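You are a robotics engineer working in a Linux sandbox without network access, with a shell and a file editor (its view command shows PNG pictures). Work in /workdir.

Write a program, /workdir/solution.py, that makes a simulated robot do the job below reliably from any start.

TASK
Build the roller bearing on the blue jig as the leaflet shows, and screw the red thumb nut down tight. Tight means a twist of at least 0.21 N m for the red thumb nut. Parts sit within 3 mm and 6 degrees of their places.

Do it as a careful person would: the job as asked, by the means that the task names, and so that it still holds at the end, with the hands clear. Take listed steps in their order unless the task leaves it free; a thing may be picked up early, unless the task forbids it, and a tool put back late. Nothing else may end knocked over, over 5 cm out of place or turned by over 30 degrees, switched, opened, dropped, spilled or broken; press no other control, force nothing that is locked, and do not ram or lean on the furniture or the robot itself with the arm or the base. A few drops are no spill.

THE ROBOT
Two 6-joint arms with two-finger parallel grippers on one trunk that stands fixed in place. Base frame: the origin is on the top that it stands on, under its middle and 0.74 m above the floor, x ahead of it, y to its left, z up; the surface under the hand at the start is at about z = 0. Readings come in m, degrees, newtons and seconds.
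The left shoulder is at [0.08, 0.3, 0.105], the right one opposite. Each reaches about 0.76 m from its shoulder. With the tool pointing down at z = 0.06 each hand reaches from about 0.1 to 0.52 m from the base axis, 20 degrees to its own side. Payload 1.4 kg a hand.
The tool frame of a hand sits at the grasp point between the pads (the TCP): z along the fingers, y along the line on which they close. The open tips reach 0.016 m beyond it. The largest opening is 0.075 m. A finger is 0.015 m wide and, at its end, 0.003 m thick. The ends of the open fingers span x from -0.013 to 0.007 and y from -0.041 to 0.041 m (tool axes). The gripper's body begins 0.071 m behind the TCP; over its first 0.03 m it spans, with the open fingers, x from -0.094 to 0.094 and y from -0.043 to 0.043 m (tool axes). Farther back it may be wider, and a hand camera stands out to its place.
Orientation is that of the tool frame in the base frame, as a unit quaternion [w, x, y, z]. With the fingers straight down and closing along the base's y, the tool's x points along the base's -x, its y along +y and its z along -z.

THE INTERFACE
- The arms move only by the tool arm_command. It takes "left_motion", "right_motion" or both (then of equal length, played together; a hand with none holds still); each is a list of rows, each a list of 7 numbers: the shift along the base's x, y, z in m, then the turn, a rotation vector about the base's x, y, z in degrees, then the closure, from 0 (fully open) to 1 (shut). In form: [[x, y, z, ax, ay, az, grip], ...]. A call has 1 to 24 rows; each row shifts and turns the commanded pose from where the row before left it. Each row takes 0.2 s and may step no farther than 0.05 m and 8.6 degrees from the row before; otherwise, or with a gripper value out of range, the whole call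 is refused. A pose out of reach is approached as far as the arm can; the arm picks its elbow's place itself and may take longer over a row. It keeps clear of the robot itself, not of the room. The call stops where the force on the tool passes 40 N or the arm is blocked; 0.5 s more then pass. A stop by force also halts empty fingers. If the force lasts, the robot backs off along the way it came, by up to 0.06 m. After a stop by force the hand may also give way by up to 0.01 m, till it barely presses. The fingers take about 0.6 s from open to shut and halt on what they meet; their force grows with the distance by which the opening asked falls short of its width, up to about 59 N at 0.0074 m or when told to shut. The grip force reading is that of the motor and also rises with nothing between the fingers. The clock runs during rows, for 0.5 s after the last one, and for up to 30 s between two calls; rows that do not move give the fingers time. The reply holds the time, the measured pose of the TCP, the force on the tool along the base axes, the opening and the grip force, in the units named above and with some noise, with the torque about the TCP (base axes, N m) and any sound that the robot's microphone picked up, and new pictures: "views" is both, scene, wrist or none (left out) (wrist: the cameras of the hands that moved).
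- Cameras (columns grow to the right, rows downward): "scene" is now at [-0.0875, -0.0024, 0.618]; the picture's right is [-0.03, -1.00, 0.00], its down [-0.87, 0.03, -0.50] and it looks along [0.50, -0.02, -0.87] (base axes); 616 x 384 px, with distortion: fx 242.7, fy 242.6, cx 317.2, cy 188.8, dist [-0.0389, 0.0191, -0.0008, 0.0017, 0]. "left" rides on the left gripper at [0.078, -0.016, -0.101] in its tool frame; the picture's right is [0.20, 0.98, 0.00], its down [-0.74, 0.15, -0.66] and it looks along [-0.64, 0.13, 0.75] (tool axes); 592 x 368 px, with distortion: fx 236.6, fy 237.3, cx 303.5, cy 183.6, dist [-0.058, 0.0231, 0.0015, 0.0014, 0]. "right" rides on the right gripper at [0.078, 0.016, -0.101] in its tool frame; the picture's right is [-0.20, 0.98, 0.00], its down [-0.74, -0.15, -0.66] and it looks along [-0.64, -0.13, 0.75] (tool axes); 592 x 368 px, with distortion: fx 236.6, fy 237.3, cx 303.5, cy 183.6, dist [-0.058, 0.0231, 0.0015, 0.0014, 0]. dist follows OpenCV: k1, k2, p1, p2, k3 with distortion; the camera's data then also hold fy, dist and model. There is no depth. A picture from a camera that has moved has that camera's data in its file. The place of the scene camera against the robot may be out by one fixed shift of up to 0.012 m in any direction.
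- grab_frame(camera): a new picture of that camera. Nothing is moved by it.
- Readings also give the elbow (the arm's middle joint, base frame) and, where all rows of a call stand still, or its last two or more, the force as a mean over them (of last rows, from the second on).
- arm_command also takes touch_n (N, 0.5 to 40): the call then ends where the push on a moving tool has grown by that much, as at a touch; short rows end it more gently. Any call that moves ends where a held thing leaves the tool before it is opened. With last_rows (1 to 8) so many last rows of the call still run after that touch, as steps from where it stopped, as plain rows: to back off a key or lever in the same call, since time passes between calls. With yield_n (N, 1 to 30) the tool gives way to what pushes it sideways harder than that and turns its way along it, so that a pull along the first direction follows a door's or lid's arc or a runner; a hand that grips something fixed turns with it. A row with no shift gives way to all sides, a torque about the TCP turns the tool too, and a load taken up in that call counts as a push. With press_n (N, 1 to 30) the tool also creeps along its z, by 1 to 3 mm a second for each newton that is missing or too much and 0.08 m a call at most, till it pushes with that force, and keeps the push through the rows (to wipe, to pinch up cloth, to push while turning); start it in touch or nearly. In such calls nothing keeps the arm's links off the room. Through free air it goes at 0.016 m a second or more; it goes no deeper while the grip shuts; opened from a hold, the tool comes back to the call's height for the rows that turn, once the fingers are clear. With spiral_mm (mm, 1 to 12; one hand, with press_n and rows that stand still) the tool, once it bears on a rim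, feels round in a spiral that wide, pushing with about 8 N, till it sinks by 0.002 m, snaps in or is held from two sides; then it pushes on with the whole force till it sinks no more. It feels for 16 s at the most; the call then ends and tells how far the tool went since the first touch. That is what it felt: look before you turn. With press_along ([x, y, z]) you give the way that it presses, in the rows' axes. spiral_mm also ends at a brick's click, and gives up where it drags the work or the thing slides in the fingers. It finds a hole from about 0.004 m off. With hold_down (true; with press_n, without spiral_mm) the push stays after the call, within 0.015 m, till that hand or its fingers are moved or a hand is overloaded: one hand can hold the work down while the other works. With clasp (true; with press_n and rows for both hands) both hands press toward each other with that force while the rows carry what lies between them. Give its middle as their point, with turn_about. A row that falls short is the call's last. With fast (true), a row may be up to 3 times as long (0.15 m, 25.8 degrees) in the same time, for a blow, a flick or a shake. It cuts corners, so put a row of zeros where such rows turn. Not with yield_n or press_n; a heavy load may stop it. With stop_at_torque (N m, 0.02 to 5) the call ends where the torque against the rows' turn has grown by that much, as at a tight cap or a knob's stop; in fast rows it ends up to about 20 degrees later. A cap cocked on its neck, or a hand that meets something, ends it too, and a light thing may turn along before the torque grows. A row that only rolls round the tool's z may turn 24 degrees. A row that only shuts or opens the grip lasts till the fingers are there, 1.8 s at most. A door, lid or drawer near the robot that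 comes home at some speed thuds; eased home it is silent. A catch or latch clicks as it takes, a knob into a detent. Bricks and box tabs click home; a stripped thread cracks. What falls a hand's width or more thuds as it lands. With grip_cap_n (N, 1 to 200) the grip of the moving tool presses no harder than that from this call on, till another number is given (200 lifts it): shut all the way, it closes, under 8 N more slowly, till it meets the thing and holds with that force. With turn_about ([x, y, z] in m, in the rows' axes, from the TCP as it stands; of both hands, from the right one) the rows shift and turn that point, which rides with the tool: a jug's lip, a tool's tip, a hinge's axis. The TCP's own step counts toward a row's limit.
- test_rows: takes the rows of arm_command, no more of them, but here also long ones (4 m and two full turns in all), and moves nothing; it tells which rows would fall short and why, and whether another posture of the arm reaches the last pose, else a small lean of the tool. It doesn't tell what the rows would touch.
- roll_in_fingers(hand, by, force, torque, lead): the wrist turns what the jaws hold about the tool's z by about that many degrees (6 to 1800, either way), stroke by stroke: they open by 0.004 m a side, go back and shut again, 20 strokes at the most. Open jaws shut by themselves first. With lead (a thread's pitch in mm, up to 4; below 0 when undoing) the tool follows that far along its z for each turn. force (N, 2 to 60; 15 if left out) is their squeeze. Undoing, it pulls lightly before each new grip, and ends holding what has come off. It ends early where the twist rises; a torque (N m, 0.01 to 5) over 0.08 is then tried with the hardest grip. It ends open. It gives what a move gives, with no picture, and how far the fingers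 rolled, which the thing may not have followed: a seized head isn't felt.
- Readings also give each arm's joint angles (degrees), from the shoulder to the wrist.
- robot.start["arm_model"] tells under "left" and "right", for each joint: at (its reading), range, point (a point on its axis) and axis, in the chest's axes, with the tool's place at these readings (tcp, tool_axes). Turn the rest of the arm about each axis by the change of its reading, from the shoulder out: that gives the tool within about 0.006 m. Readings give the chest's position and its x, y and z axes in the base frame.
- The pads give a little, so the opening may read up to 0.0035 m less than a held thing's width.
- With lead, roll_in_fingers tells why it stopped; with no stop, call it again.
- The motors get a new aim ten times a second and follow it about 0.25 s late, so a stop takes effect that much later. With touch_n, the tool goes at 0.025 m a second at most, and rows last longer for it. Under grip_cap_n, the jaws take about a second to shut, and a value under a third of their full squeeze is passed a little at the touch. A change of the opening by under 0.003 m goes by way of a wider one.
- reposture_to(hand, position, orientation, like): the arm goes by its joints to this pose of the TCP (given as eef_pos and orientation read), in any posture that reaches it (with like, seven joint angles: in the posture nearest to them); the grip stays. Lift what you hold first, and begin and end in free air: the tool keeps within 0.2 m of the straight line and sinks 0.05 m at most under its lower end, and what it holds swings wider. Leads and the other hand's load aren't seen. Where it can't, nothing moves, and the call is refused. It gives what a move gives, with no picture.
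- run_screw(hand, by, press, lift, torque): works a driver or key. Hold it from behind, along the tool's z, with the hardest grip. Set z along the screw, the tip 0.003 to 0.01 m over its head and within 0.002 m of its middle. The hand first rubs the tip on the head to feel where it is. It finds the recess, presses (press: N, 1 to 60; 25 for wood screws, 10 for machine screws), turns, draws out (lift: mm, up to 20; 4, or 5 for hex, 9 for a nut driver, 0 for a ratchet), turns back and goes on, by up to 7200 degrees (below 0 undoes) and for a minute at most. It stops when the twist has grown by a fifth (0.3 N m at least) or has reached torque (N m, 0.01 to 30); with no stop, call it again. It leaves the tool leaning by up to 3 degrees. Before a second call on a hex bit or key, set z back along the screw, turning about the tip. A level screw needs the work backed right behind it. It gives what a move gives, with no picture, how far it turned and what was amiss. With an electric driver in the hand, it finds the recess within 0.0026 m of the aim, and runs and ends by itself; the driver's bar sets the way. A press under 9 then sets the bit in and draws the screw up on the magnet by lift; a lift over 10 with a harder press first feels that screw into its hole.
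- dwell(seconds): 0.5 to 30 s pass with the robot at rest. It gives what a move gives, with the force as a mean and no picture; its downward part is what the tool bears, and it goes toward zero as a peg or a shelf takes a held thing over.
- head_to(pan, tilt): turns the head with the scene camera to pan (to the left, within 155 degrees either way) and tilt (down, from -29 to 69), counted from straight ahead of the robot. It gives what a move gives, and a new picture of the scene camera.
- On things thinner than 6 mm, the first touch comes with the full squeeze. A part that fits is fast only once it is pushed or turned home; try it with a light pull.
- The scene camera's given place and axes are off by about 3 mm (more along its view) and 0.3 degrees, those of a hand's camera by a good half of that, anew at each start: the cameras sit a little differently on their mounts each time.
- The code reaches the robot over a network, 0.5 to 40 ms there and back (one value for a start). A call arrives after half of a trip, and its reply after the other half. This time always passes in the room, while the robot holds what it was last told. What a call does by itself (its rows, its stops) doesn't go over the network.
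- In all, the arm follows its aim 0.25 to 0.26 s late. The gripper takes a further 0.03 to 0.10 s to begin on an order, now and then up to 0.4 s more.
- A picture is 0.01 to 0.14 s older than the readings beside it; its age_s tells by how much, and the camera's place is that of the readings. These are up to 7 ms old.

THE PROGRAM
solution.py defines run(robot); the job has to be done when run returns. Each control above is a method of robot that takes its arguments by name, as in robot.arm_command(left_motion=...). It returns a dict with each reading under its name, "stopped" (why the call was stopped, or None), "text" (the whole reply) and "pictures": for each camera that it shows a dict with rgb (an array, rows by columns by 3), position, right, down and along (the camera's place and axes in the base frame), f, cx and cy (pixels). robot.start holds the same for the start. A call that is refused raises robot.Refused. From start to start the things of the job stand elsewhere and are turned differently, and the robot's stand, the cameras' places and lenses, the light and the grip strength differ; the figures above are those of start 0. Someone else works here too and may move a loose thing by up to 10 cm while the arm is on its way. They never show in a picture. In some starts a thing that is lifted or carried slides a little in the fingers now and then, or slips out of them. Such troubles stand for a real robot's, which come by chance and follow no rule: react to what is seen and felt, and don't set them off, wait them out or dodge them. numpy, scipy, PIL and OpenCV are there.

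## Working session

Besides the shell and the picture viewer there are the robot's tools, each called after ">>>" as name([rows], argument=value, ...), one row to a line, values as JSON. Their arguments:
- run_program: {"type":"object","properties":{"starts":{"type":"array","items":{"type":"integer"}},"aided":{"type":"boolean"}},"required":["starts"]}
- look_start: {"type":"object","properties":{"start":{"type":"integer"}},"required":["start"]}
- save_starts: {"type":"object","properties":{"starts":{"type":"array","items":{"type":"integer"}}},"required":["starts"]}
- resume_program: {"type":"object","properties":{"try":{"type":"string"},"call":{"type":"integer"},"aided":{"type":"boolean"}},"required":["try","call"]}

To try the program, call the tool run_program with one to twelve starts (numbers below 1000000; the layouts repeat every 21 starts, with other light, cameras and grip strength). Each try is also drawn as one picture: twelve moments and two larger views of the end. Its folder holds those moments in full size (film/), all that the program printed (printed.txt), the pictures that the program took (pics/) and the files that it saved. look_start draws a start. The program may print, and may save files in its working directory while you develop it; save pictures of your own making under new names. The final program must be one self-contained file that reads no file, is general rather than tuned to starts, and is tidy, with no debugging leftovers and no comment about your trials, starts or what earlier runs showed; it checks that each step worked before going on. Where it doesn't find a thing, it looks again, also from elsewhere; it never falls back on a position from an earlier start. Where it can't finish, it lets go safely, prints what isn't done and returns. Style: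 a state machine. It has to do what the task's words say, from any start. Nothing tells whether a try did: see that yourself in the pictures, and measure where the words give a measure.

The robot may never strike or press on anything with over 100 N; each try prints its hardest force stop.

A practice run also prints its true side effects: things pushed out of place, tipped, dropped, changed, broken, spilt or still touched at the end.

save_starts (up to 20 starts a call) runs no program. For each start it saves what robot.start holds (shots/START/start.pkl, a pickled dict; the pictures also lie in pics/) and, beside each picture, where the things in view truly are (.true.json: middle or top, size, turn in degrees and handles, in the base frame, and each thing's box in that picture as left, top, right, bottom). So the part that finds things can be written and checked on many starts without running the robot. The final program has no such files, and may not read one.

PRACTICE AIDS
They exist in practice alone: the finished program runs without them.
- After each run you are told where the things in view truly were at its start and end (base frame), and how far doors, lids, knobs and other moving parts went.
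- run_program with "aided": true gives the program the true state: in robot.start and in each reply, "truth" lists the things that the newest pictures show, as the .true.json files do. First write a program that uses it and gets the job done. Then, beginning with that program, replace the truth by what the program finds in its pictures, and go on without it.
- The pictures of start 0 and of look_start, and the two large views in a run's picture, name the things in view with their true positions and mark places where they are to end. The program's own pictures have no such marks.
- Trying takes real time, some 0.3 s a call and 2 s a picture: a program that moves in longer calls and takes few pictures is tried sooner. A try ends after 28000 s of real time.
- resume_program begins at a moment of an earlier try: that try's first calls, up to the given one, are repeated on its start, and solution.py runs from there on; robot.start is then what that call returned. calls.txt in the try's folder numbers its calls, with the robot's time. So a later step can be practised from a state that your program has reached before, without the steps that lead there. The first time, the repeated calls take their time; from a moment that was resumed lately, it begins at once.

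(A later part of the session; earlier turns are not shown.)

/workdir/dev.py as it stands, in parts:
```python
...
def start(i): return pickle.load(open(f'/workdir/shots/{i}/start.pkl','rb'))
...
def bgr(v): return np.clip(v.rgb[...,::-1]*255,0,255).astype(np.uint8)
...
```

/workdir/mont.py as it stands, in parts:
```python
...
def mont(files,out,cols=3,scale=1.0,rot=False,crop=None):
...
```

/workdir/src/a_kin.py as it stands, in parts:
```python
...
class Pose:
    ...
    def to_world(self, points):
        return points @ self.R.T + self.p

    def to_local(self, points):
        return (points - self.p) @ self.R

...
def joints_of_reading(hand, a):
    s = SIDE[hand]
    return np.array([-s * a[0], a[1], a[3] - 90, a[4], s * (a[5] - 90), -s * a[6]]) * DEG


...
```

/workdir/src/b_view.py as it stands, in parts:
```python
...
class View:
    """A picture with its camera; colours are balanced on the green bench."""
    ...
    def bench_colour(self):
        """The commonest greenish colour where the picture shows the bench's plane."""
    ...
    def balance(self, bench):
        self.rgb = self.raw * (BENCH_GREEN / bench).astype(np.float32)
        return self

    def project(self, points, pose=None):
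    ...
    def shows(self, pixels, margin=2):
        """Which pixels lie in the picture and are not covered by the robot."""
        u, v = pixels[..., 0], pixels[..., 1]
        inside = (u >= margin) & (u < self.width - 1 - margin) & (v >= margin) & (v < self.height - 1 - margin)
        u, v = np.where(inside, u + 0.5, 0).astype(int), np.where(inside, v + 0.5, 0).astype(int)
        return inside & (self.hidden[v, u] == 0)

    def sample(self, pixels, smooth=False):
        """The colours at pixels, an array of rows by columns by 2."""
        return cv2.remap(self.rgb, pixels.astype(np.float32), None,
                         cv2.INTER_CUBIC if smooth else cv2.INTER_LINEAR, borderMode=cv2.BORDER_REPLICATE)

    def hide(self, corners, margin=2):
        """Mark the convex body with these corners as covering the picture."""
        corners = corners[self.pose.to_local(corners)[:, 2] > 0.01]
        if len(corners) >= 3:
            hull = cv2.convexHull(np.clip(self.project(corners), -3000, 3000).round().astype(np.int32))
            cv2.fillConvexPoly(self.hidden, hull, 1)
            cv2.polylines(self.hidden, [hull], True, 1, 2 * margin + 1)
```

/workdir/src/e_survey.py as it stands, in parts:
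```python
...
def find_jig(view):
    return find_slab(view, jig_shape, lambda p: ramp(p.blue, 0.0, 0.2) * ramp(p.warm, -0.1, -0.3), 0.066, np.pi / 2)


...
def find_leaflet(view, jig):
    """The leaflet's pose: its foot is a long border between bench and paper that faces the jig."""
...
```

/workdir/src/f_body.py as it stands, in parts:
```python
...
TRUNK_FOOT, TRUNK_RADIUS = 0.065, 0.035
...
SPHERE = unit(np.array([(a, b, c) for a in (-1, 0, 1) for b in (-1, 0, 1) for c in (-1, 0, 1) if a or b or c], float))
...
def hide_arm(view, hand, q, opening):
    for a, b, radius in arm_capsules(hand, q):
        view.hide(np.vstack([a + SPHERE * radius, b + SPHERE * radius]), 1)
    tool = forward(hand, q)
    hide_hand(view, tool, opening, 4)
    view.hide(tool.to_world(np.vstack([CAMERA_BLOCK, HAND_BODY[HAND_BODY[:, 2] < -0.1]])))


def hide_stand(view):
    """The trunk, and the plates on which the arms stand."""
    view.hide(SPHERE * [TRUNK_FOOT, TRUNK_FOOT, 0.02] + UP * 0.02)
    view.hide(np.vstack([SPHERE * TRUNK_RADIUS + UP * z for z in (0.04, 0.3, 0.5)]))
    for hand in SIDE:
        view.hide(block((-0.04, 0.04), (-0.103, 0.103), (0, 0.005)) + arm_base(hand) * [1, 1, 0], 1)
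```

```bash
cd /workdir && cat src/e_survey.py src/f_body.py dev.py mont.py exp/t1.py exp/lib0.py
```

```text
# --------------------------------------------------------------------------
# Finding things on the bench
# --------------------------------------------------------------------------


def ramp(x, low, high):
    return np.clip((x - low) / (high - low), 0, 1)


class Plan:
    """A view laid flat on the level z, with soft maps of what colour each cell is."""

    def __init__(self, view, z, middle=(0.4, 0.0), half=(0.52, 0.78), cell=2 * MM):
        self.z, self.cell = z, cell
        self.corner = np.array(middle[:2]) - half
        x, y = (self.corner[k] + cell * np.arange(int(2 * half[k] / cell) + 1) for k in (0, 1))
        self.points = np.stack(np.broadcast_arrays(x[:, None], y[None, :], z), -1)
        pixels = view.project(self.points)
        self.seen = view.shows(pixels) & (view.pose.to_local(self.points)[..., 2] > 0.03)
        self.rgb = view.sample(pixels)
        r, g, b = np.moveaxis(np.log(self.rgb + 0.03), -1, 0)
        self.light = self.rgb.mean(2)
        self.green, self.blue, self.warm, self.red = g - (r + b) / 2, b - g, r - b, r - g

    def bench(self):
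        return ramp(self.green, 0.03, 0.12) * ramp(self.warm, 0.3, 0.12) * ramp(self.blue, 0.05, -0.05)

    def kernel(self, inside, reach):
        """A mean over the cells for which inside(x, y) holds."""
        t = np.arange(-int(reach / self.cell) - 1, int(reach / self.cell) + 2) * self.cell
        mask = inside(t[:, None], t[None, :]).astype(np.float32)
        return mask / mask.sum()

    def ring(self, bore, radius):
        return self.kernel(lambda x, y: (np.hypot(x, y) >= bore) & (np.hypot(x, y) <= radius), radius)

    def mean(self, layer, kernel, least=0.5):
        """The mean of layer under the kernel, pulled to zero where too little of it is seen."""
        total, share = (cv2.filter2D(a.astype(np.float32), -1, kernel, borderType=cv2.BORDER_CONSTANT)
                        for a in (layer * self.seen, self.seen))
        return total / np.maximum(share, least)

    def peaks(self, score, least, apart, most):
        size = 2 * int(apart / self.cell) + 1
        i, j = np.nonzero((score >= least) & (score == ndimage.maximum_filter(score, size)))
        order = np.argsort(-score[i, j])[:most]
        return [(self.points[a, b] * [1, 1, 0], float(score[a, b])) for a, b in zip(i[order], j[order])]


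ON_BENCH = np.array([10 * MM, 10 * MM, 0.1 * MM, 0.001, 0.001, 0.1])


def find_slab(view, shape, layer_of, radius, turn):
    """The best pose of a coloured plate whose outline repeats after turn."""
    plan = Plan(view, PLATE_TOP, cell=4 * MM)
    layer = layer_of(plan)
    score = plan.mean(layer, plan.ring(0.02, radius)) * (0.3 + plan.mean(plan.bench(), plan.ring(1.5 * radius, 1.8 * radius)))
    best = None
    for place, _ in plan.peaks(score, 0.2, 0.06, 3):
        shifts, tries = grid_shifts(0.024, 2 * MM), []
        for yaw in np.arange(0, turn, 3 * DEG):
            pose = Pose(place, rot_z(yaw))
            scores = match_scores(view, shape(pose.to_local(view.pose.p))[::2].moved(pose), shifts)
            tries.append((scores.max(), yaw, shifts[scores.argmax()]))
        _, yaw, shift = max(tries, key=lambda t: t[0])
        fit = fit_outline(view, shape, Pose(place + shift, rot_z(yaw)), ON_BENCH, reaches=(2, 1.5, 1.5))
        if fit.support > 0.6 and (best is None or fit.count > best.count):
            best = fit
    return best and upright(best.pose)


def upright(pose, z=0.0):
    return Pose([pose.p[0], pose.p[1], z], rot_z(pose.yaw))


def find_jig(view):
    return find_slab(view, jig_shape, lambda p: ramp(p.blue, 0.0, 0.2) * ramp(p.warm, -0.1, -0.3), 0.066, np.pi / 2)


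def find_tray(view):
    return find_slab(view, tray_shape, lambda p: ramp(p.warm, 0.3, 0.6) * ramp(p.red, 0.0, 0.15), 0.066, np.pi)


def find_leaflet(view, jig):
    """The leaflet's pose: its foot is a long border between bench and paper that faces the jig."""
    plan = Plan(view, 0.0, cell=6 * MM)
    bench = plan.bench()
    paper = ramp(plan.green, 0.12, 0.05) * ramp(plan.light, 0.4, 0.55)
    best = (0.0, None)
    for yaw in np.arange(-120, 120, 3) * DEG:
        def band(near, far, inner, outer):
            def inside(x, y):
                ahead, aside = x * np.cos(yaw) + y * np.sin(yaw), np.abs(y * np.cos(yaw) - x * np.sin(yaw))
                return (ahead >= near) & (ahead <= far) & (aside >= inner) & (aside <= outer)
            return plan.kernel(inside, outer + 0.02)
        score = (plan.mean(paper, band(0.003, 0.03, 0, LEAFLET_HALF)) * plan.mean(bench, band(-0.03, -0.003, 0, LEAFLET_HALF))
                 * (1 - 0.5 * plan.mean(paper, band(0.003, 0.03, LEAFLET_HALF + 0.01, LEAFLET_HALF + 0.05), 0.1)))
        offset = plan.points - jig.p
        score *= (offset @ heading(yaw) > 0.08) & (np.linalg.norm(offset, axis=2) < 0.4)
        if score.max() > best[0]:
            best = (score.max(), Pose(plan.points[np.unravel_index(score.argmax(), score.shape)], rot_z(yaw)))
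    if best[0] < 0.3:
        return None
    return upright(fit_outline(view, leaflet_shape, best[1], ON_BENCH * [2, 2, 1, 1, 1, 1], search=0.03).pose)


# --------------------------------------------------------------------------
# The robot's own body
# --------------------------------------------------------------------------

TRUNK_FOOT, TRUNK_RADIUS = 0.065, 0.035
CAMERA_BLOCK = block((0.05, 0.1), (-0.035, 0.035), (-0.135, -0.085))
SPHERE = unit(np.array([(a, b, c) for a in (-1, 0, 1) for b in (-1, 0, 1) for c in (-1, 0, 1) if a or b or c], float))


def arm_capsules(hand, q):
    """The links from the bench to the hand as (end, end, radius)."""
    tool, (shoulder, elbow, wrist, swivel) = arm_chain(hand, q)
    base = arm_base(hand)
    bulge = rot_z(q[0]) @ rot_y(q[1] + q[2]) @ (UP * FOREARM[2])
    return [(base * [1, 1, 0.2], base, 0.05), (shoulder, elbow, 0.043), (elbow, elbow + bulge, 0.056),
            (elbow + bulge, wrist, 0.04), (wrist, swivel, 0.046), (swivel, swivel + tool.R[:, 2] * 0.06, 0.04)]


def hide_hand(view, tool, opening, margin=2):
    for corners in finger_blocks(opening) + [HAND_BODY]:
        view.hide(tool.to_world(corners), margin)


def hide_arm(view, hand, q, opening):
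    for a, b, radius in arm_capsules(hand, q):
        view.hide(np.vstack([a + SPHERE * radius, b + SPHERE * radius]), 1)
    tool = forward(hand, q)
    hide_hand(view, tool, opening, 4)
    view.hide(tool.to_world(np.vstack([CAMERA_BLOCK, HAND_BODY[HAND_BODY[:, 2] < -0.1]])))


def hide_stand(view):
    """The trunk, and the plates on which the arms stand."""
    view.hide(SPHERE * [TRUNK_FOOT, TRUNK_FOOT, 0.02] + UP * 0.02)
    view.hide(np.vstack([SPHERE * TRUNK_RADIUS + UP * z for z in (0.04, 0.3, 0.5)]))
    for hand in SIDE:
        view.hide(block((-0.04, 0.04), (-0.103, 0.103), (0, 0.005)) + arm_base(hand) * [1, 1, 0], 1)
import glob,pickle,json,sys,time
exec(''.join(open(f).read() for f in sorted(glob.glob('/workdir/src/*.py'))))
np.set_printoptions(precision=4,suppress=True,linewidth=200)
from mont import mont
def start(i): return pickle.load(open(f'/workdir/shots/{i}/start.pkl','rb'))
def truth(i,cams=('scene','left','right')):
    out={}
    for c in cams:
        for t in json.load(open(f'/workdir/shots/{i}/pics/000_{c}.true.json'))['things']: out[(t['name'],tuple(t['centre']))]=t
    return list(out.values())
def bgr(v): return np.clip(v.rgb[...,::-1]*255,0,255).astype(np.uint8)
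def tool_read(r,h):
    q=r[h+'_orientation']; return Pose(r[h+'_eef_pos'],Rotation.from_quat([*q[1:],q[0]]).as_matrix())
def draw(v,edges,centre,half,out=450,label='',flip=True,gain=1.0):
    uv=v.project(np.array(centre)[None])[0]; s=out/(2*half*v.focal[0]/v.pose.to_local(np.array(centre))[2]); f=-s if flip else s
    M=np.array([[f,0,out/2-f*uv[0]],[0,f,out/2-f*uv[1]]]); b=np.clip(bgr(v)*gain,0,255).astype(np.uint8); im=cv2.warpAffine(b,M,(out,out),flags=cv2.INTER_CUBIC)
    cols=[(0,0,255),(255,0,255),(0,255,255),(255,128,0)]
    for k,e in enumerate(edges):
        if e is None: continue
        pts=e.points if hasattr(e,'points') else e
        if len(pts)==0: continue
        for p in v.project(pts)@M[:,:2].T+M[:,2]: cv2.circle(im,tuple(int(t) for t in (p*8).round()),8,cols[k%4],-1,cv2.LINE_AA,3)
    cv2.putText(im,label,(4,16),0,0.5,(0,255,255),1); return im
import sys,cv2,numpy as np
def mont(files,out,cols=3,scale=1.0,rot=False,crop=None):
    ims=[]
    for f in files:
        im=cv2.imread(f) if isinstance(f,str) else f
        if crop: im=im[crop[1]:crop[3],crop[0]:crop[2]]
        if rot: im=im[::-1,::-1]
        im=cv2.resize(im,None,fx=scale,fy=scale,interpolation=cv2.INTER_CUBIC)
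        if isinstance(f,str): cv2.putText(im,f.split('/')[-1],(4,14),0,0.5,(0,255,255),1)
        ims.append(im)
    h=max(i.shape[0] for i in ims); w=max(i.shape[1] for i in ims)
    ims=[cv2.copyMakeBorder(i,0,h-i.shape[0],0,w-i.shape[1],0) for i in ims]
    while len(ims)%cols: ims.append(np.zeros_like(ims[0]))
    cv2.imwrite(out,np.vstack([np.hstack(ims[i:i+cols]) for i in range(0,len(ims),cols)]))
import sys; sys.path.insert(0,'/workdir')
from dev import *
L=[]
for i in range(21):
    r=start(i); v=View(r['pictures']['scene']); v.balance(v.bench_colour()); t=time.time(); hide_stand(v); [hide_arm(v,h,joints_of_reading(h,r[h+'_joint angles']),0.075) for h in SIDE]
    j=find_jig(v); tr=find_tray(v); lf=find_leaflet(v,j)
    print(i,'leaf',lf.p[:2].round(3),round(lf.yaw/DEG),lf.to_local(j.p)[:2].round(3),'%.1fs'%(time.time()-t))
    im=bgr(v); im[...,2][v.hidden>0]=255
    for e in (jig_shape(j.to_local(v.pose.p)).moved(j),tray_shape(0).moved(tr),leaflet_shape(0).moved(lf)):
        for p in v.project(e.points): im[int(np.clip(p[1]+.5,0,383)),int(np.clip(p[0]+.5,0,615))]=(0,0,255)
    if i in(2,4,8,9,13,14): L.append(im)
mont(L,'v/a.png',3)
import numpy as np, pickle, cv2
from scipy.spatial.transform import Rotation as Rot
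np.set_printoptions(precision=4,suppress=True,linewidth=200)
def R_of(q): return Rot.from_quat([q[1],q[2],q[3],q[0]]).as_matrix()
def q_of(R):
    q=Rot.from_matrix(R).as_quat(); return [q[3],q[0],q[1],q[2]]
def Rx(a): c,s=np.cos(a),np.sin(a); return np.array([[1,0,0],[0,c,-s],[0,s,c]])
def Ry(a): c,s=np.cos(a),np.sin(a); return np.array([[c,0,s],[0,1,0],[-s,0,c]])
def Rz(a): c,s=np.cos(a),np.sin(a); return np.array([[c,-s,0],[s,c,0],[0,0,1]])
DOWN=np.diag([-1.,1,-1]); R0=np.array([[0,0,1.],[0,1,0],[-1,0,0]])
def orient(yaw,pitch=0,roll=0): return Rz(np.radians(yaw))@Ry(-np.radians(pitch))@Rx(np.radians(roll))@DOWN
SG={'left':1,'right':-1}
L1=0.264; L2=np.hypot(0.245,0.06); A2=np.arctan2(0.06,0.245)
def fk(h,q,full=False):
    # q: geometric angles (rad): yaw, shoulder, elbow(0 at 90), pitch, side, roll
    b=np.array([0.06,0.3*SG[h],0.105]); R=Rz(q[0]); p=b+R@[0.02,0,0]; P=[b,p]; A=[R[:,2],R[:,1]]
    R=R@Ry(q[1]); p=p+R@[0,0,L1]; P.append(p); A.append(R[:,1])
    R=R@Ry(q[2]); p=p+R@[0.245,0,0.06]; P.append(p); A.append(R[:,1])
    R=R@Ry(q[3]); p=p+R@[0.074,0,0]; P.append(p); A.append(R[:,2])
    R=R@Rz(q[4]); P.append(p); A.append(R[:,0]); R=R@Rx(q[5])@R0
    t=p+R@[0.044,0,0.1663]
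    return (t,R,np.array(P),np.array(A)) if full else (t,R)
def ik(h,p,R):
    W=p-R@[0.044,0,0.1663]-np.array([0.06,0.3*SG[h],0.105])
    q1=np.arctan2(W[1],W[0]); M=Rz(-q1)@R@R0.T
    q5=np.arcsin(M[1,0]); ph=np.arctan2(-M[2,0],M[0,0]); q6=np.arctan2(-M[1,2],M[1,1])
    r=np.hypot(W[0],W[1])-0.02-0.074*np.cos(ph); z=W[2]+0.074*np.sin(ph)
    d=np.hypot(r,z); c=(L1**2+d*d-L2**2)/(2*L1*d)
    if abs(c)>1: return None
    q2=np.arctan2(r,z)-np.arccos(c)
    e=np.array([r-L1*np.sin(q2),z-L1*np.cos(q2)])
    q3=A2-np.arctan2(e[1],e[0])-q2
    return np.array([q1,q2,q3,ph-q2-q3,q5,q6])
def to_read(h,q):
    d=np.degrees(q); s=SG[h]
    return np.array([-s*d[0],d[1],0,d[2]+90,d[3],90+s*d[4],-s*d[5]])
def from_read(h,a):
    s=SG[h]; return np.radians([-s*a[0],a[1],a[3]-90,a[4],s*(a[5]-90),-s*a[6]])
def ok(h,q,m=3):
    if q is None: return False
    a=to_read(h,q)
    return -148+m<a[0]<173-m and -88+m<a[1]<118-m and 2+m<a[3]<175-m and abs(a[4])<88-m and 2+m<a[5]<178-m and abs(a[6])<118-m
def strip(r):
    r=dict(r); return r
class Arm:
    def __init__(s,robot,h,log):
        s.robot=robot; s.h=h; s.r=robot.start; s.log=log; s.grip=0
        s.cmd=s.meas()
    def meas(s): return np.array(s.r[s.h+'_eef_pos']),R_of(s.r[s.h+'_orientation'])
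    def q(s): return ik(s.h,*s.meas())
    def repost(s,p,R):
        s.r=s.robot.reposture_to(hand=s.h,position=list(map(float,p)),orientation=[float(v) for v in q_of(R)],like=[float(v) for v in to_read(s.h,ik(s.h,np.array(p),R))])
        s.cmd=(np.array(p,float),R); s.log.append((s.h,s.cmd,s.r)); return s.r
    def go(s,p,R,grip=None,views=None,still=1,speed=0.04,**kw):
        if grip is not None: s.grip=grip
        p=np.array(p,float); qa=ik(s.h,*s.cmd); qb=ik(s.h,p,R)
        if not ok(s.h,qb): print('skip',p,None if qb is None else to_read(s.h,qb)); return None
        n=1
        while True:
            P=[fk(s.h,qa+(qb-qa)*k/n) for k in range(n+1)]
            rows=[[*(b[0]-a[0]),*np.degrees(Rot.from_matrix(b[1]@a[1].T).as_rotvec()),s.grip] for a,b in zip(P,P[1:])]
            A=np.array(rows)
            if np.linalg.norm(A[:,:3],axis=1).max()<speed and np.linalg.norm(A[:,3:6],axis=1).max()<8.3: break
            n+=1
        rows=[[float(v) for v in r] for r in rows]+[[0,0,0,0,0,0,s.grip]]*still
        while len(rows)>24:
            s.robot.arm_command(**{s.h+'_motion':rows[:20]}); rows=rows[20:]
        if views: kw['views']=views
        s.r=s.robot.arm_command(**{s.h+'_motion':rows},**kw); s.cmd=(p,R)
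        s.log.append((s.h,s.cmd,s.r))
        for k in s.r:
            if 'reach' in k or (k=='stopped' and s.r[k]): print('!!',k,s.r[k])
        return s.r
    def rep(s,tag=''):
        p,R=s.meas(); print(tag,s.h,s.cmd[0],'e',((p-s.cmd[0])*1e3).round(1),'dq',np.degrees(s.q()-ik(s.h,*s.cmd)).round(2),'F',s.r[s.h+'_ft_force'])
```

```bash
cd /workdir && cat > exp/t2.py <<'E'
import sys; sys.path.insert(0,'/workdir')
from dev import *
L=[]
for i in (0,2):
    r=start(i); v=View(r['pictures']['scene']); v.balance(v.bench_colour())
    L.append(bgr(v))
    hide_stand(v); [hide_arm(v,h,joints_of_reading(h,r[h+'_joint angles']),0.075) for h in SIDE]
    im=bgr(v); im[...,2][v.hidden>0]=255
    L.append(im)
mont(L,'v/a.png',2,1.3)
E
python3 exp/t2.py
```

```text
(no output)
```

View /workdir/v/a.png

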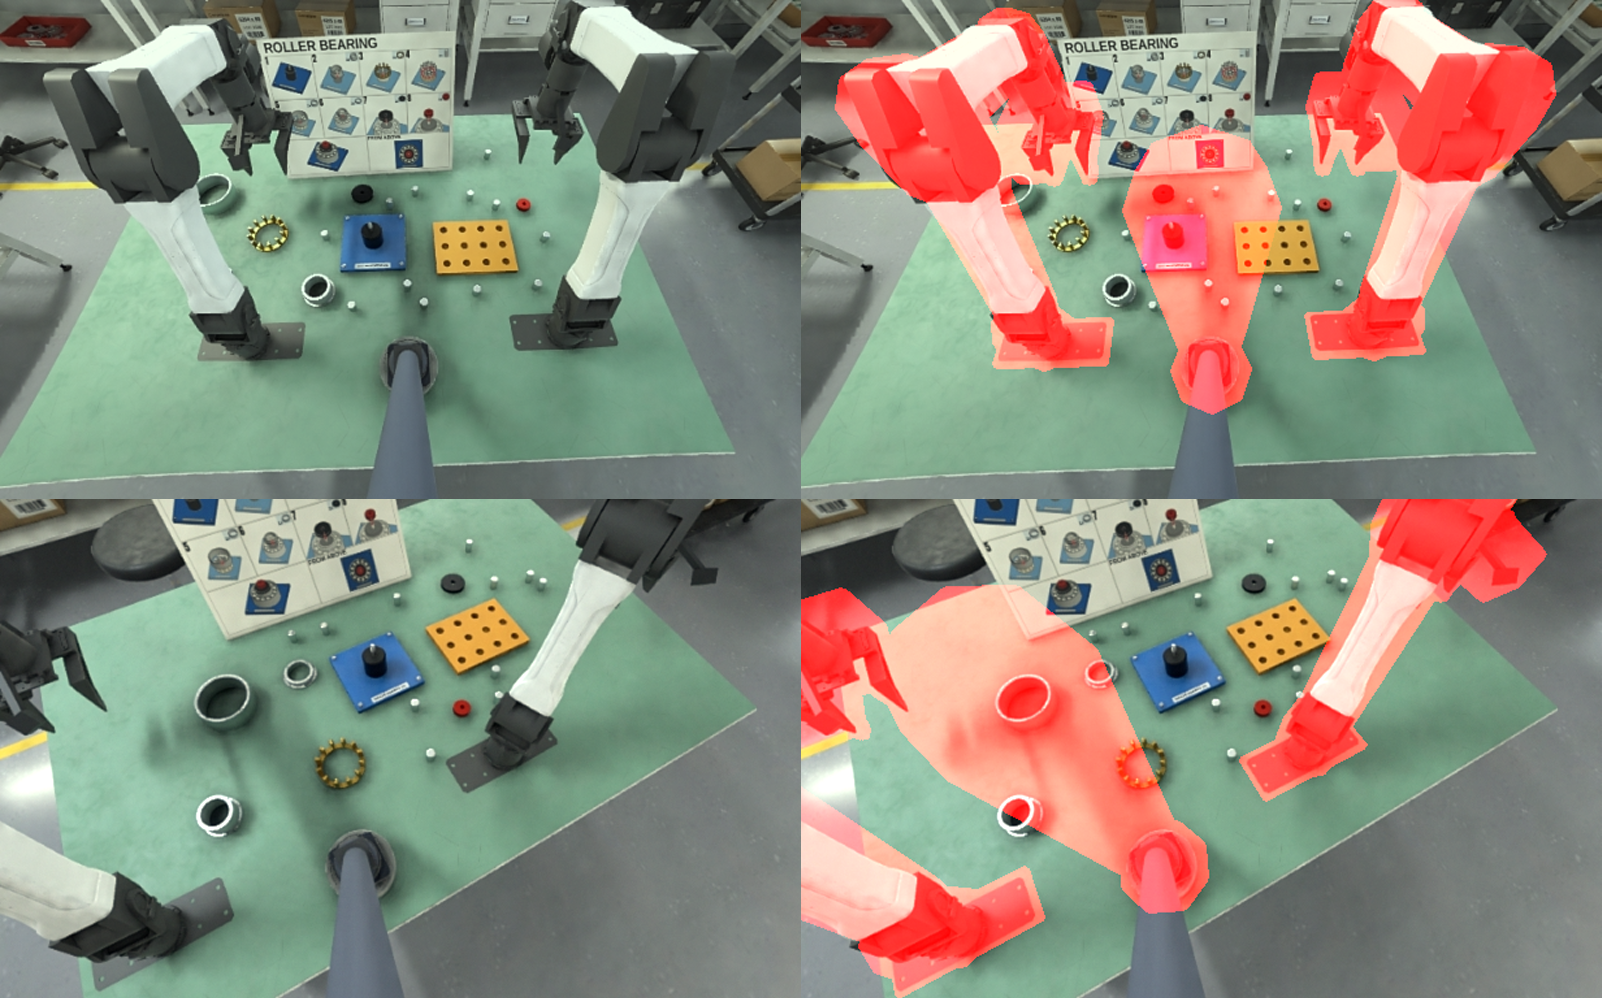

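```bash
cd /workdir && python3 - <<'E'
from dev import *
for i in (0,1,2,3,4,8):
    r=start(i); v=View(r['pictures']['scene']); print(i,r['head pan, tilt'],v.pose.p,v.pose.R[:,2])
E
python3 - <<'E'
import re
s=open('/workdir/src/f_body.py').read()
s=s.replace("TRUNK_FOOT, TRUNK_RADIUS = 0.065, 0.035","TRUNK_FOOT, TRUNK_RADIUS = 0.062, 0.03\nTRUNK_AXIS = np.array([(0.0, 0.0, 0.04), (-0.11, 0.0, 0.45)])")
s=s.replace("view.hide(np.vstack([SPHERE * TRUNK_RADIUS + UP * z for z in (0.04, 0.3, 0.5)]))","view.hide(np.vstack([SPHERE * TRUNK_RADIUS + end for end in TRUNK_AXIS]))")
open('/workdir/src/f_body.py','w').write(s)
E
python3 exp/t1.py
```

```text
0 [-1.9, 60.1] [-0.0875 -0.0024  0.618 ] [ 0.4976 -0.0162 -0.8672]
1 [16.8, 51.9] [-0.081   0.0239  0.629 ] [ 0.59    0.1786 -0.7874]
2 [-28.4, 64.9] [-0.102  -0.0313  0.6122] [ 0.3736 -0.2017 -0.9054]
3 [12.3, 61.9] [-0.0916  0.0148  0.6157] [ 0.4596  0.0998 -0.8825]
4 [13.5, 59.4] [-0.0886  0.0172  0.619 ] [ 0.4954  0.1192 -0.8605]
8 [-15.6, 56.4] [-0.0856 -0.0207  0.6228] [ 0.5327 -0.1488 -0.8331]
0 leaf [0.487 0.093] 2 [-0.211 -0.011] 4.4s
1 leaf [0.538 0.281] -3 [-0.206 -0.167] 4.1s
2 leaf [ 0.54  -0.154] -3 [-0.212 -0.037] 5.1s
3 leaf [0.536 0.012] 3 [-0.209  0.074] 4.2s
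4 leaf [ 0.543 -0.017] -43 [-0.221  0.017] 4.0s
5 leaf [0.546 0.269] -3 [-0.213 -0.151] 4.7s
6 leaf [0.535 0.073] -3 [-0.216  0.041] 3.4s
7 leaf [0.544 0.159] 0 [-0.223 -0.043] 3.6s
8 leaf [ 0.512 -0.285] -87 [-0.215 -0.038] 3.8s
9 leaf [0.541 0.271] 0 [-0.218 -0.045] 3.9s
10 leaf [0.503 0.221] 4 [-0.181  0.012] 4.8s
11 leaf [0.503 0.321] 0 [-0.175 -0.247] 5.2s
12 leaf [0.493 0.279] 0 [-0.217 -0.156] 6.0s
13 leaf [0.536 0.275] 3 [-0.214 -0.034] 5.0s
14 leaf [ 0.52  -0.024] -46 [-0.211  0.023] 5.3s
15 leaf [0.526 0.303] -1 [-0.2   -0.181] 5.9s
16 leaf [0.539 0.133] 3 [-0.216 -0.105] 5.6s
17 leaf [0.532 0.292] 2 [-0.216 -0.161] 5.7s
18 leaf [0.527 0.303] 3 [-0.211 -0.173] 5.5s
19 leaf [0.525 0.29 ] 2 [-0.206 -0.16 ] 5.3s
20 leaf [ 0.538 -0.032] 4 [-0.211  0.067] 5.1s
```

View /workdir/v/a.png

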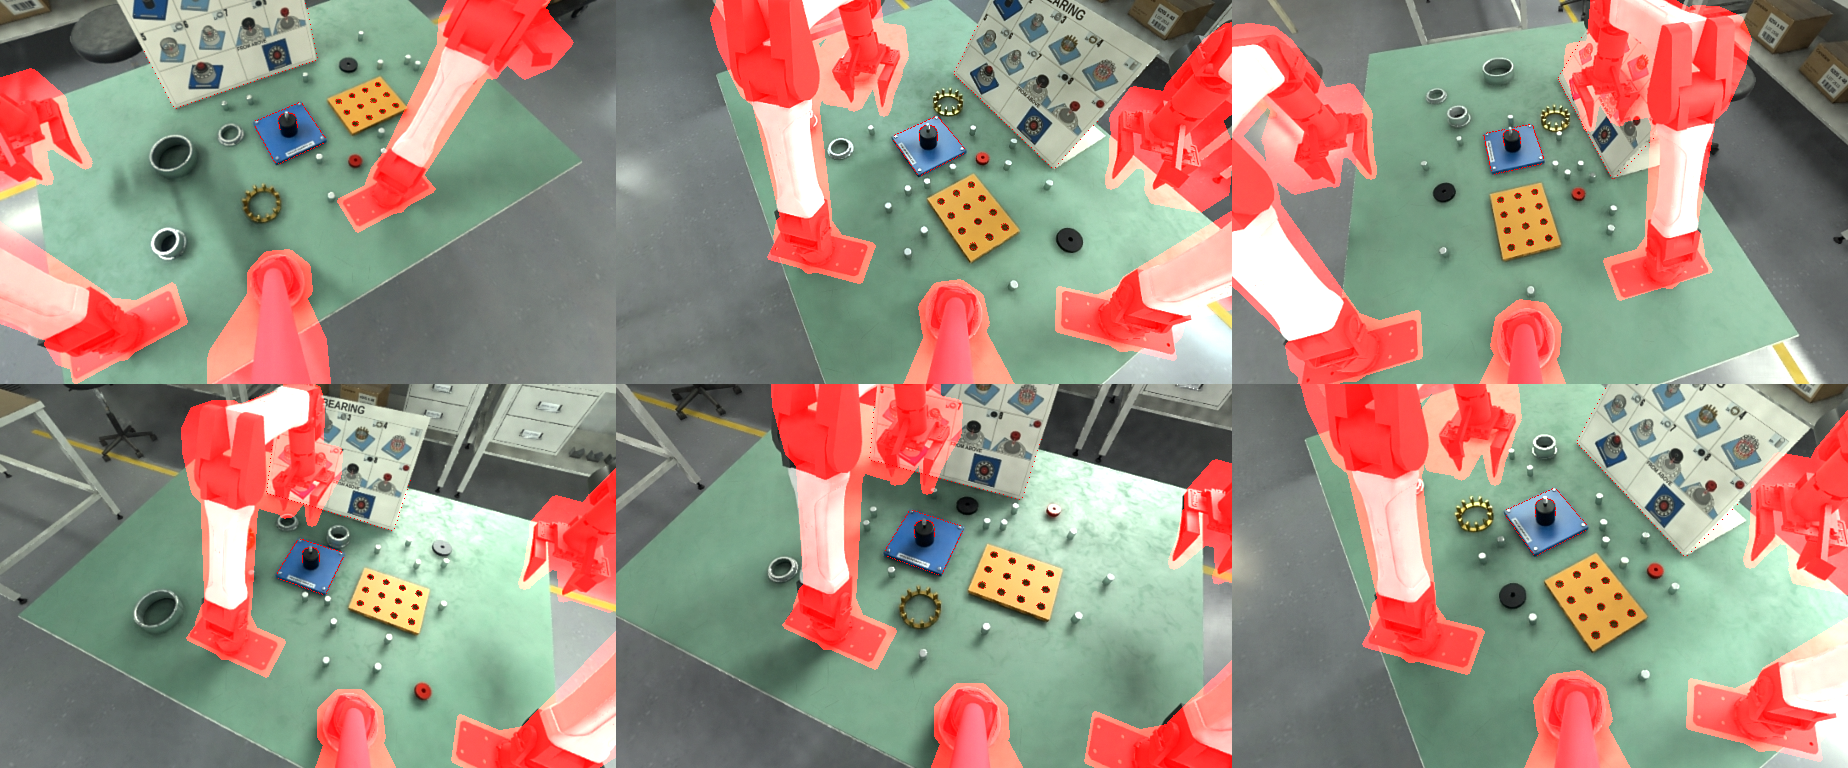

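```bash
cd /workdir && ls start0/pics runs/006_start0 runs/006_start0/pics | head -80; cat shots/0/pics/000_scene.true.json | head -c 1800; cat exp/e2.py; cat exp/an8.py
```

```text
runs/006_start0:
calls.txt
film
film.png
log.pkl
pics
printed.txt
solution.py

runs/006_start0/pics:
000_left.json
000_left.png
000_right.json
000_right.png
000_scene.json
000_scene.png
004_left.json
004_left.png
008_left.json
008_left.png
012_left.json
012_left.png
015_left.json
015_left.png
018_left.json
018_left.png
019_left.json
019_left.png
022_left.json
022_left.png
026_left.json
026_left.png
029_left.json
029_left.png
032_left.json
032_left.png
035_left.json
035_left.png
037_left.json
037_left.png
040_left.json
040_left.png
043_left.json
043_left.png
047_left.json
047_left.png
051_left.json
051_left.png
055_left.json
055_left.png
057_left.json
057_left.png
059_left.json
059_left.png
063_left.json
063_left.png
067_left.json
067_left.png
070_left.json
070_left.png
073_left.json
073_left.png
077_right.json
077_right.png
081_right.json
081_right.png

start0/pics:
000_left.json
000_left.png
000_right.json
000_right.png
000_scene.json
000_scene.png
{"time_s": 0.0, "things": [{"name": "bearing roller", "centre": [0.371, 0.034, 0.013], "size": [0.015, 0.015, 0.025], "yaw": -11.0, "tilt": 0, "foot_top_z": [0.0, 0.025], "box": [297, 153, 302, 161]}, {"name": "bearing roller", "centre": [0.405, -0.027, 0.013], "size": [0.015, 0.015, 0.025], "yaw": 166.0, "tilt": 0, "foot_top_z": [0.0, 0.025], "box": [316, 143, 321, 152]}, {"name": "bearing roller", "centre": [0.161, -0.002, 0.013], "size": [0.015, 0.015, 0.025], "yaw": 150.0, "tilt": 0, "foot_top_z": [0.0, 0.025], "box": [310, 215, 316, 224]}, {"name": "bearing roller", "centre": [0.151, -0.265, 0.013], "size": [0.015, 0.015, 0.025], "yaw": 159.0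, "tilt": 0, "foot_top_z": [0.0, 0.025], "box": [409, 215, 417, 224]}, {"name": "bearing roller", "centre": [0.386, -0.158, 0.013], "size": [0.015, 0.015, 0.025], "yaw": 7.0, "tilt": 0, "foot_top_z": [0.0, 0.025], "box": [359, 147, 364, 155]}, {"name": "bearing roller", "centre": [0.286, 0.178, 0.013], "size": [0.015, 0.015, 0.025], "yaw": -119.0, "tilt": 0, "foot_top_z": [0.0, 0.025], "box": [247, 177, 254, 185]}, {"name": "bearing roller", "centre": [0.143, -0.141, 0.013], "size": [0.015, 0.015, 0.025], "yaw": 156.0, "tilt": 0, "foot_top_z": [0.0, 0.025], "box": [363, 220, 370, 228]}, {"name": "bearing roller", "centre": [0.356, -0.216, 0.013], "size": [0.015, 0.015, 0.025], "yaw": -36.0, "tilt": 0, "foot_top_z": [0.0, 0.025], "box": [378, 153, 385, 162]}, {"name": "bearing roller", "centre": [0.521, -0.222, 0.013], "size": [0.015, 0.015, 0.025], "yaw": 149.0, "tilt": 0, "foot_top_z": [0.0, 0.025], "box": [372, 115, 378, 123]}, {"name": "bearing roller", "centre": [0.12, -0.034, 0.013], "size": [0.015, 0.015, 0.025], "yaw": 118.0, "tilt": 0, "foot_top_z": [0.0, 0.025], "box": [323, 229, 329, 238]}, {"name": "bearing roller", def run(robot):
    log=[]
    a=Arm(robot,'right',log); b=Arm(robot,'left',log)
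    def look(arm,tgt,yaw,pitch,z,back,roll=0,grip=0):
        d=Rz(np.radians(yaw))[:,0]
        p=np.array([*tgt,z])+d*back
        R=orient(yaw,pitch,roll)
        if not ok(arm.h,ik(arm.h,p,R)): print('no',tgt,yaw,pitch); return
        up=np.array([0,0,max(0,0.11-z)])
        arm.go(arm.cmd[0]*[1,1,0]+[0,0,max(0.11,arm.cmd[0][2])],arm.cmd[1],still=0); arm.go(p+up,R,still=0,grip=grip); arm.go(p,R,views='wrist',still=2); print(len(log),arm.h,tgt,yaw,pitch,z)
    b.repost([0.38,0.29,0.13],orient(0))
    for yaw in(-40,0,40):
        look(b,(0.299,0.31),yaw,0,0.055,0.03)
    look(b,(0.299,0.31),0,25,0.055,0.0)
    look(b,(0.299,0.31),0,-25,0.065,0.01)
    look(b,(0.414,0.465),20,0,0.065,0.02); look(b,(0.414,0.465),20,30,0.065,0.0); look(b,(0.414,0.465),20,-20,0.07,0.02)
    look(b,(0.192,0.403),40,0,0.085,0.07); look(b,(0.192,0.403),90,-15,0.05,0.03);look(b,(0.192,0.403),20,-30,0.05,0.03)
    look(b,(0.157,0.18),-50,0,0.085,0.07); look(b,(0.157,0.18),-50,-25,0.06,0.02); look(b,(0.157,0.18),-110,0,0.06,0.04)
    look(b,(0.275,0.075),-45,0,0.1,0.03); look(b,(0.275,0.075),-45,30,0.1,0.0); look(b,(0.275,0.075),-100,0,0.12,0.03); look(b,(0.275,0.075),10,0,0.14,0.03)
    look(b,(0.41,0.102),-30,0,0.04,0.0); look(b,(0.41,0.102),-30,20,0.04,0.0)
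    look(b,(0.286,0.178),-30,0,0.05,0.0); look(b,(0.286,0.178),-30,0,0.05,0.0,grip=0.6);look(b,(0.286,0.178),-30,0,0.05,0.0,grip=1)
    b.go([0.40,0.2,0.2],orient(0,40),grip=0)
    for y in (0.2,0.12,0.04):
        b.go([0.505,y,0.19],orient(0,25),views='wrist')
    b.go([0.40,0.25,0.15],orient(0,0))
    a.repost([0.38,-0.29,0.13],orient(0))
    look(a,(0.347,-0.283),0,0,0.04,0.0); look(a,(0.347,-0.283),0,35,0.04,0.0);look(a,(0.347,-0.283),0,-25,0.045,0.0)
    pickle.dump(log,open('log.pkl','wb'))
import sys; sys.path.insert(0,'/workdir')
from dev import *
DARK=np.array([-.3,-.4,-.3])
def fingers(p,w):
    a1,a2,c1,c2,t1,t2,zt,xt=p; o=None
    for s in (1,-1):
        e=line_edge((a1,s*w/2,0.012),(a2,s*w/2,-0.008),(0,-s,0),DARK,14)+line_edge((c1,s*(w/2+t1),0.010),(c2,s*(w/2+t2),-0.008),(0,s,0),DARK,14)+line_edge((xt,s*(w/2+0.0008),zt),(xt,s*(w/2+0.0018),zt),(0,0,1),DARK,3)
        o=e if o is None else o+e
    return o
p=np.array([-0.0087,-0.0245,0.0063,0.0063,0.0033,0.0065,0.016,0.005])
V=[]
for i in sorted(int(d.split('/')[-1]) for d in glob.glob('shots/*')):
    r=start(i)
    for h in ('left','right'):
        v=View(r['pictures'][h]); v.pose=tool_read(r,h).inv()@v.pose; V.append([v,Pose(),r[h+'_gripper_width'],i,h])
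for it in range(4):
    M=[]
    for e in V:
        v,pose,w=e[:3]
        f=fit_outline(v,lambda eye:fingers(p,0.075),pose,[2*MM]*3+[0.002]*3,search=0.005*(it==0),prior=Pose()); e[1]=f.pose
        ed=fingers(p,0.075).moved(f.pose); px,n=in_picture(v,ed); off,st=edge_steps(v,px,n,ed.cue,2); M.append((v,px+n*off[:,None],n,st>0.05,f))
    def res(x): 
        E=fingers(x[:8],0.075).points; T=x[8:].reshape(-1,3)
        return np.concatenate([((v.project(E@f.pose.R.T+t)-q)*n).sum(1)[ok] for (v,q,n,ok,f),t in zip(M,T)]+[T.ravel()*100,T.mean(0)*1e4,[(x[6]-0.016)*1e5]])
    s=least_squares(res,np.r_[p,np.array([e[1].p for e in V]).ravel()],loss='soft_l1',f_scale=0.3,x_scale=1e-3,max_nfev=8); p=s.x[:8]
    for e,t in zip(V,s.x[8:].reshape(-1,3)): e[1]=Pose(t,e[1].R)
    print((p*1e3).round(2),np.median(abs(s.fun)),np.sort([m[4].support for m in M])[[0,3,20]])
T=np.array([e[1].p for e in V])*1e3; print(T[::2].mean(0),T[1::2].mean(0),T.std(0),T[:4])
mont([draw(e[0],[fingers(p,0.075).moved(e[1])],(0,0,0.005),0.05,label=str(e[3:])) for e in V[:4]],'v/a.png',4)
```

View /workdir/start0/pics/000_scene.png

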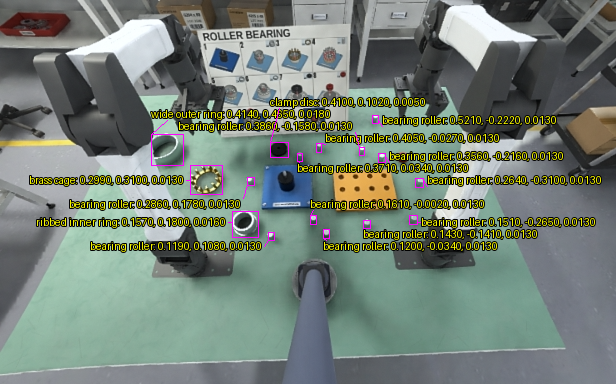

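```bash
cd /workdir && python3 - <<'E'
from dev import *
log=pickle.load(open('runs/006_start0/log.pkl','rb'))
r0=start(0); v=View(r0['pictures']['scene']); v.balance(v.bench_colour()); hide_stand(v); [hide_arm(v,h,joints_of_reading(h,r0[h+'_joint angles']),0.075) for h in SIDE]
j=find_jig(v); lf=find_leaflet(v,j); print(j.p,j.yaw/DEG,lf.p,lf.yaw/DEG)
ims=[]
for i,(h,c,r) in enumerate(log):
    if r.get('pictures') and 58<=i+1<=61 and h=='left':
        v=View(r['pictures'][h]); a,b=np.meshgrid(np.arange(0.22,-0.22,-0.0005),np.arange(0.22,0,-0.0005))
        P=lf.to_world(np.stack([b*np.sin(LEAFLET_LEAN),a,b*np.cos(LEAFLET_LEAN)],-1))
        ims.append((v.sample(v.project(P),True)[...,::-1]*255).clip(0,255).astype(np.uint8)); print(i)
mont(ims,'v/a.png',2)
E
```

```text
[0.2767 0.0742 0.    ] 0.4478544652033384 [0.4867 0.0929 0.    ] 2.1044595881436554
58
```

View /workdir/v/a.png

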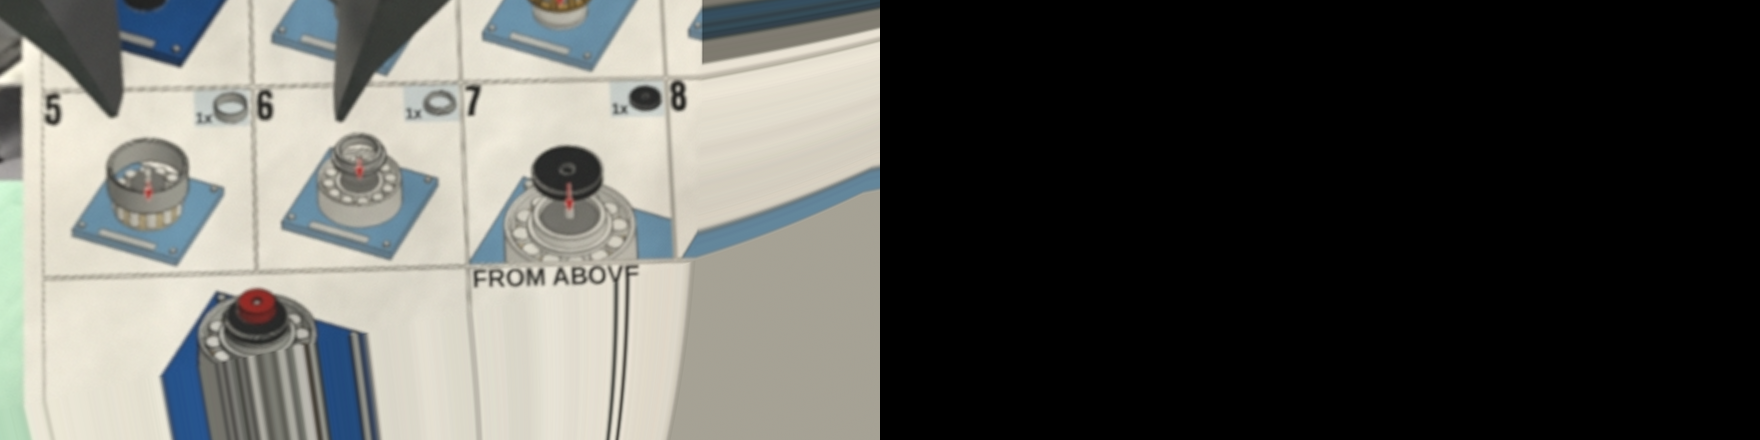

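```bash
cd /workdir && python3 - <<'E'
from dev import *
L=[]
for i in (0,1,3,5,6,7,8,9,10,12,13,16,20,29):
    r=start(i); v=View(r['pictures']['scene']); v.balance(v.bench_colour()); hide_stand(v); [hide_arm(v,h,joints_of_reading(h,r[h+'_joint angles']),0.075) for h in SIDE]
    j=find_jig(v); lf=find_leaflet(v,j)
    c=lf.to_world(np.array([0.055*0.5,-0.1,0.055*0.87]))
    for h in SIDE:
        w=View(r['pictures'][h]); uv=w.project(c[None]); d=w.pose.to_local(c)[2]
        if w.shows(uv,30)[0] and d>0.02:
            a,b=np.meshgrid(np.arange(0.0,-0.22,-0.0005),np.arange(0.13,0,-0.0005))
            P=lf.to_world(np.stack([b*np.sin(LEAFLET_LEAN),a,b*np.cos(LEAFLET_LEAN)],-1))
            L.append((d,(w.sample(w.project(P),True)[...,::-1]*255).clip(0,255).astype(np.uint8))); print(i,h,d)
L.sort(key=lambda t:t[0]); mont([l[1] for l in L[:6]],'v/a.png',3)
E
```

```text
1 left 0.2661305020545074
3 right 0.2677374041656482
5 left 0.26985022050971336
7 left 0.24985288001945954
8 right 0.1979920733453398
9 left 0.27006587511659014
10 left 0.2453285886841848
12 left 0.23919605113452772
13 left 0.270362506185506
16 left 0.2532785562224205
20 right 0.27516716336092656
29 right 0.20774905008367842
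```

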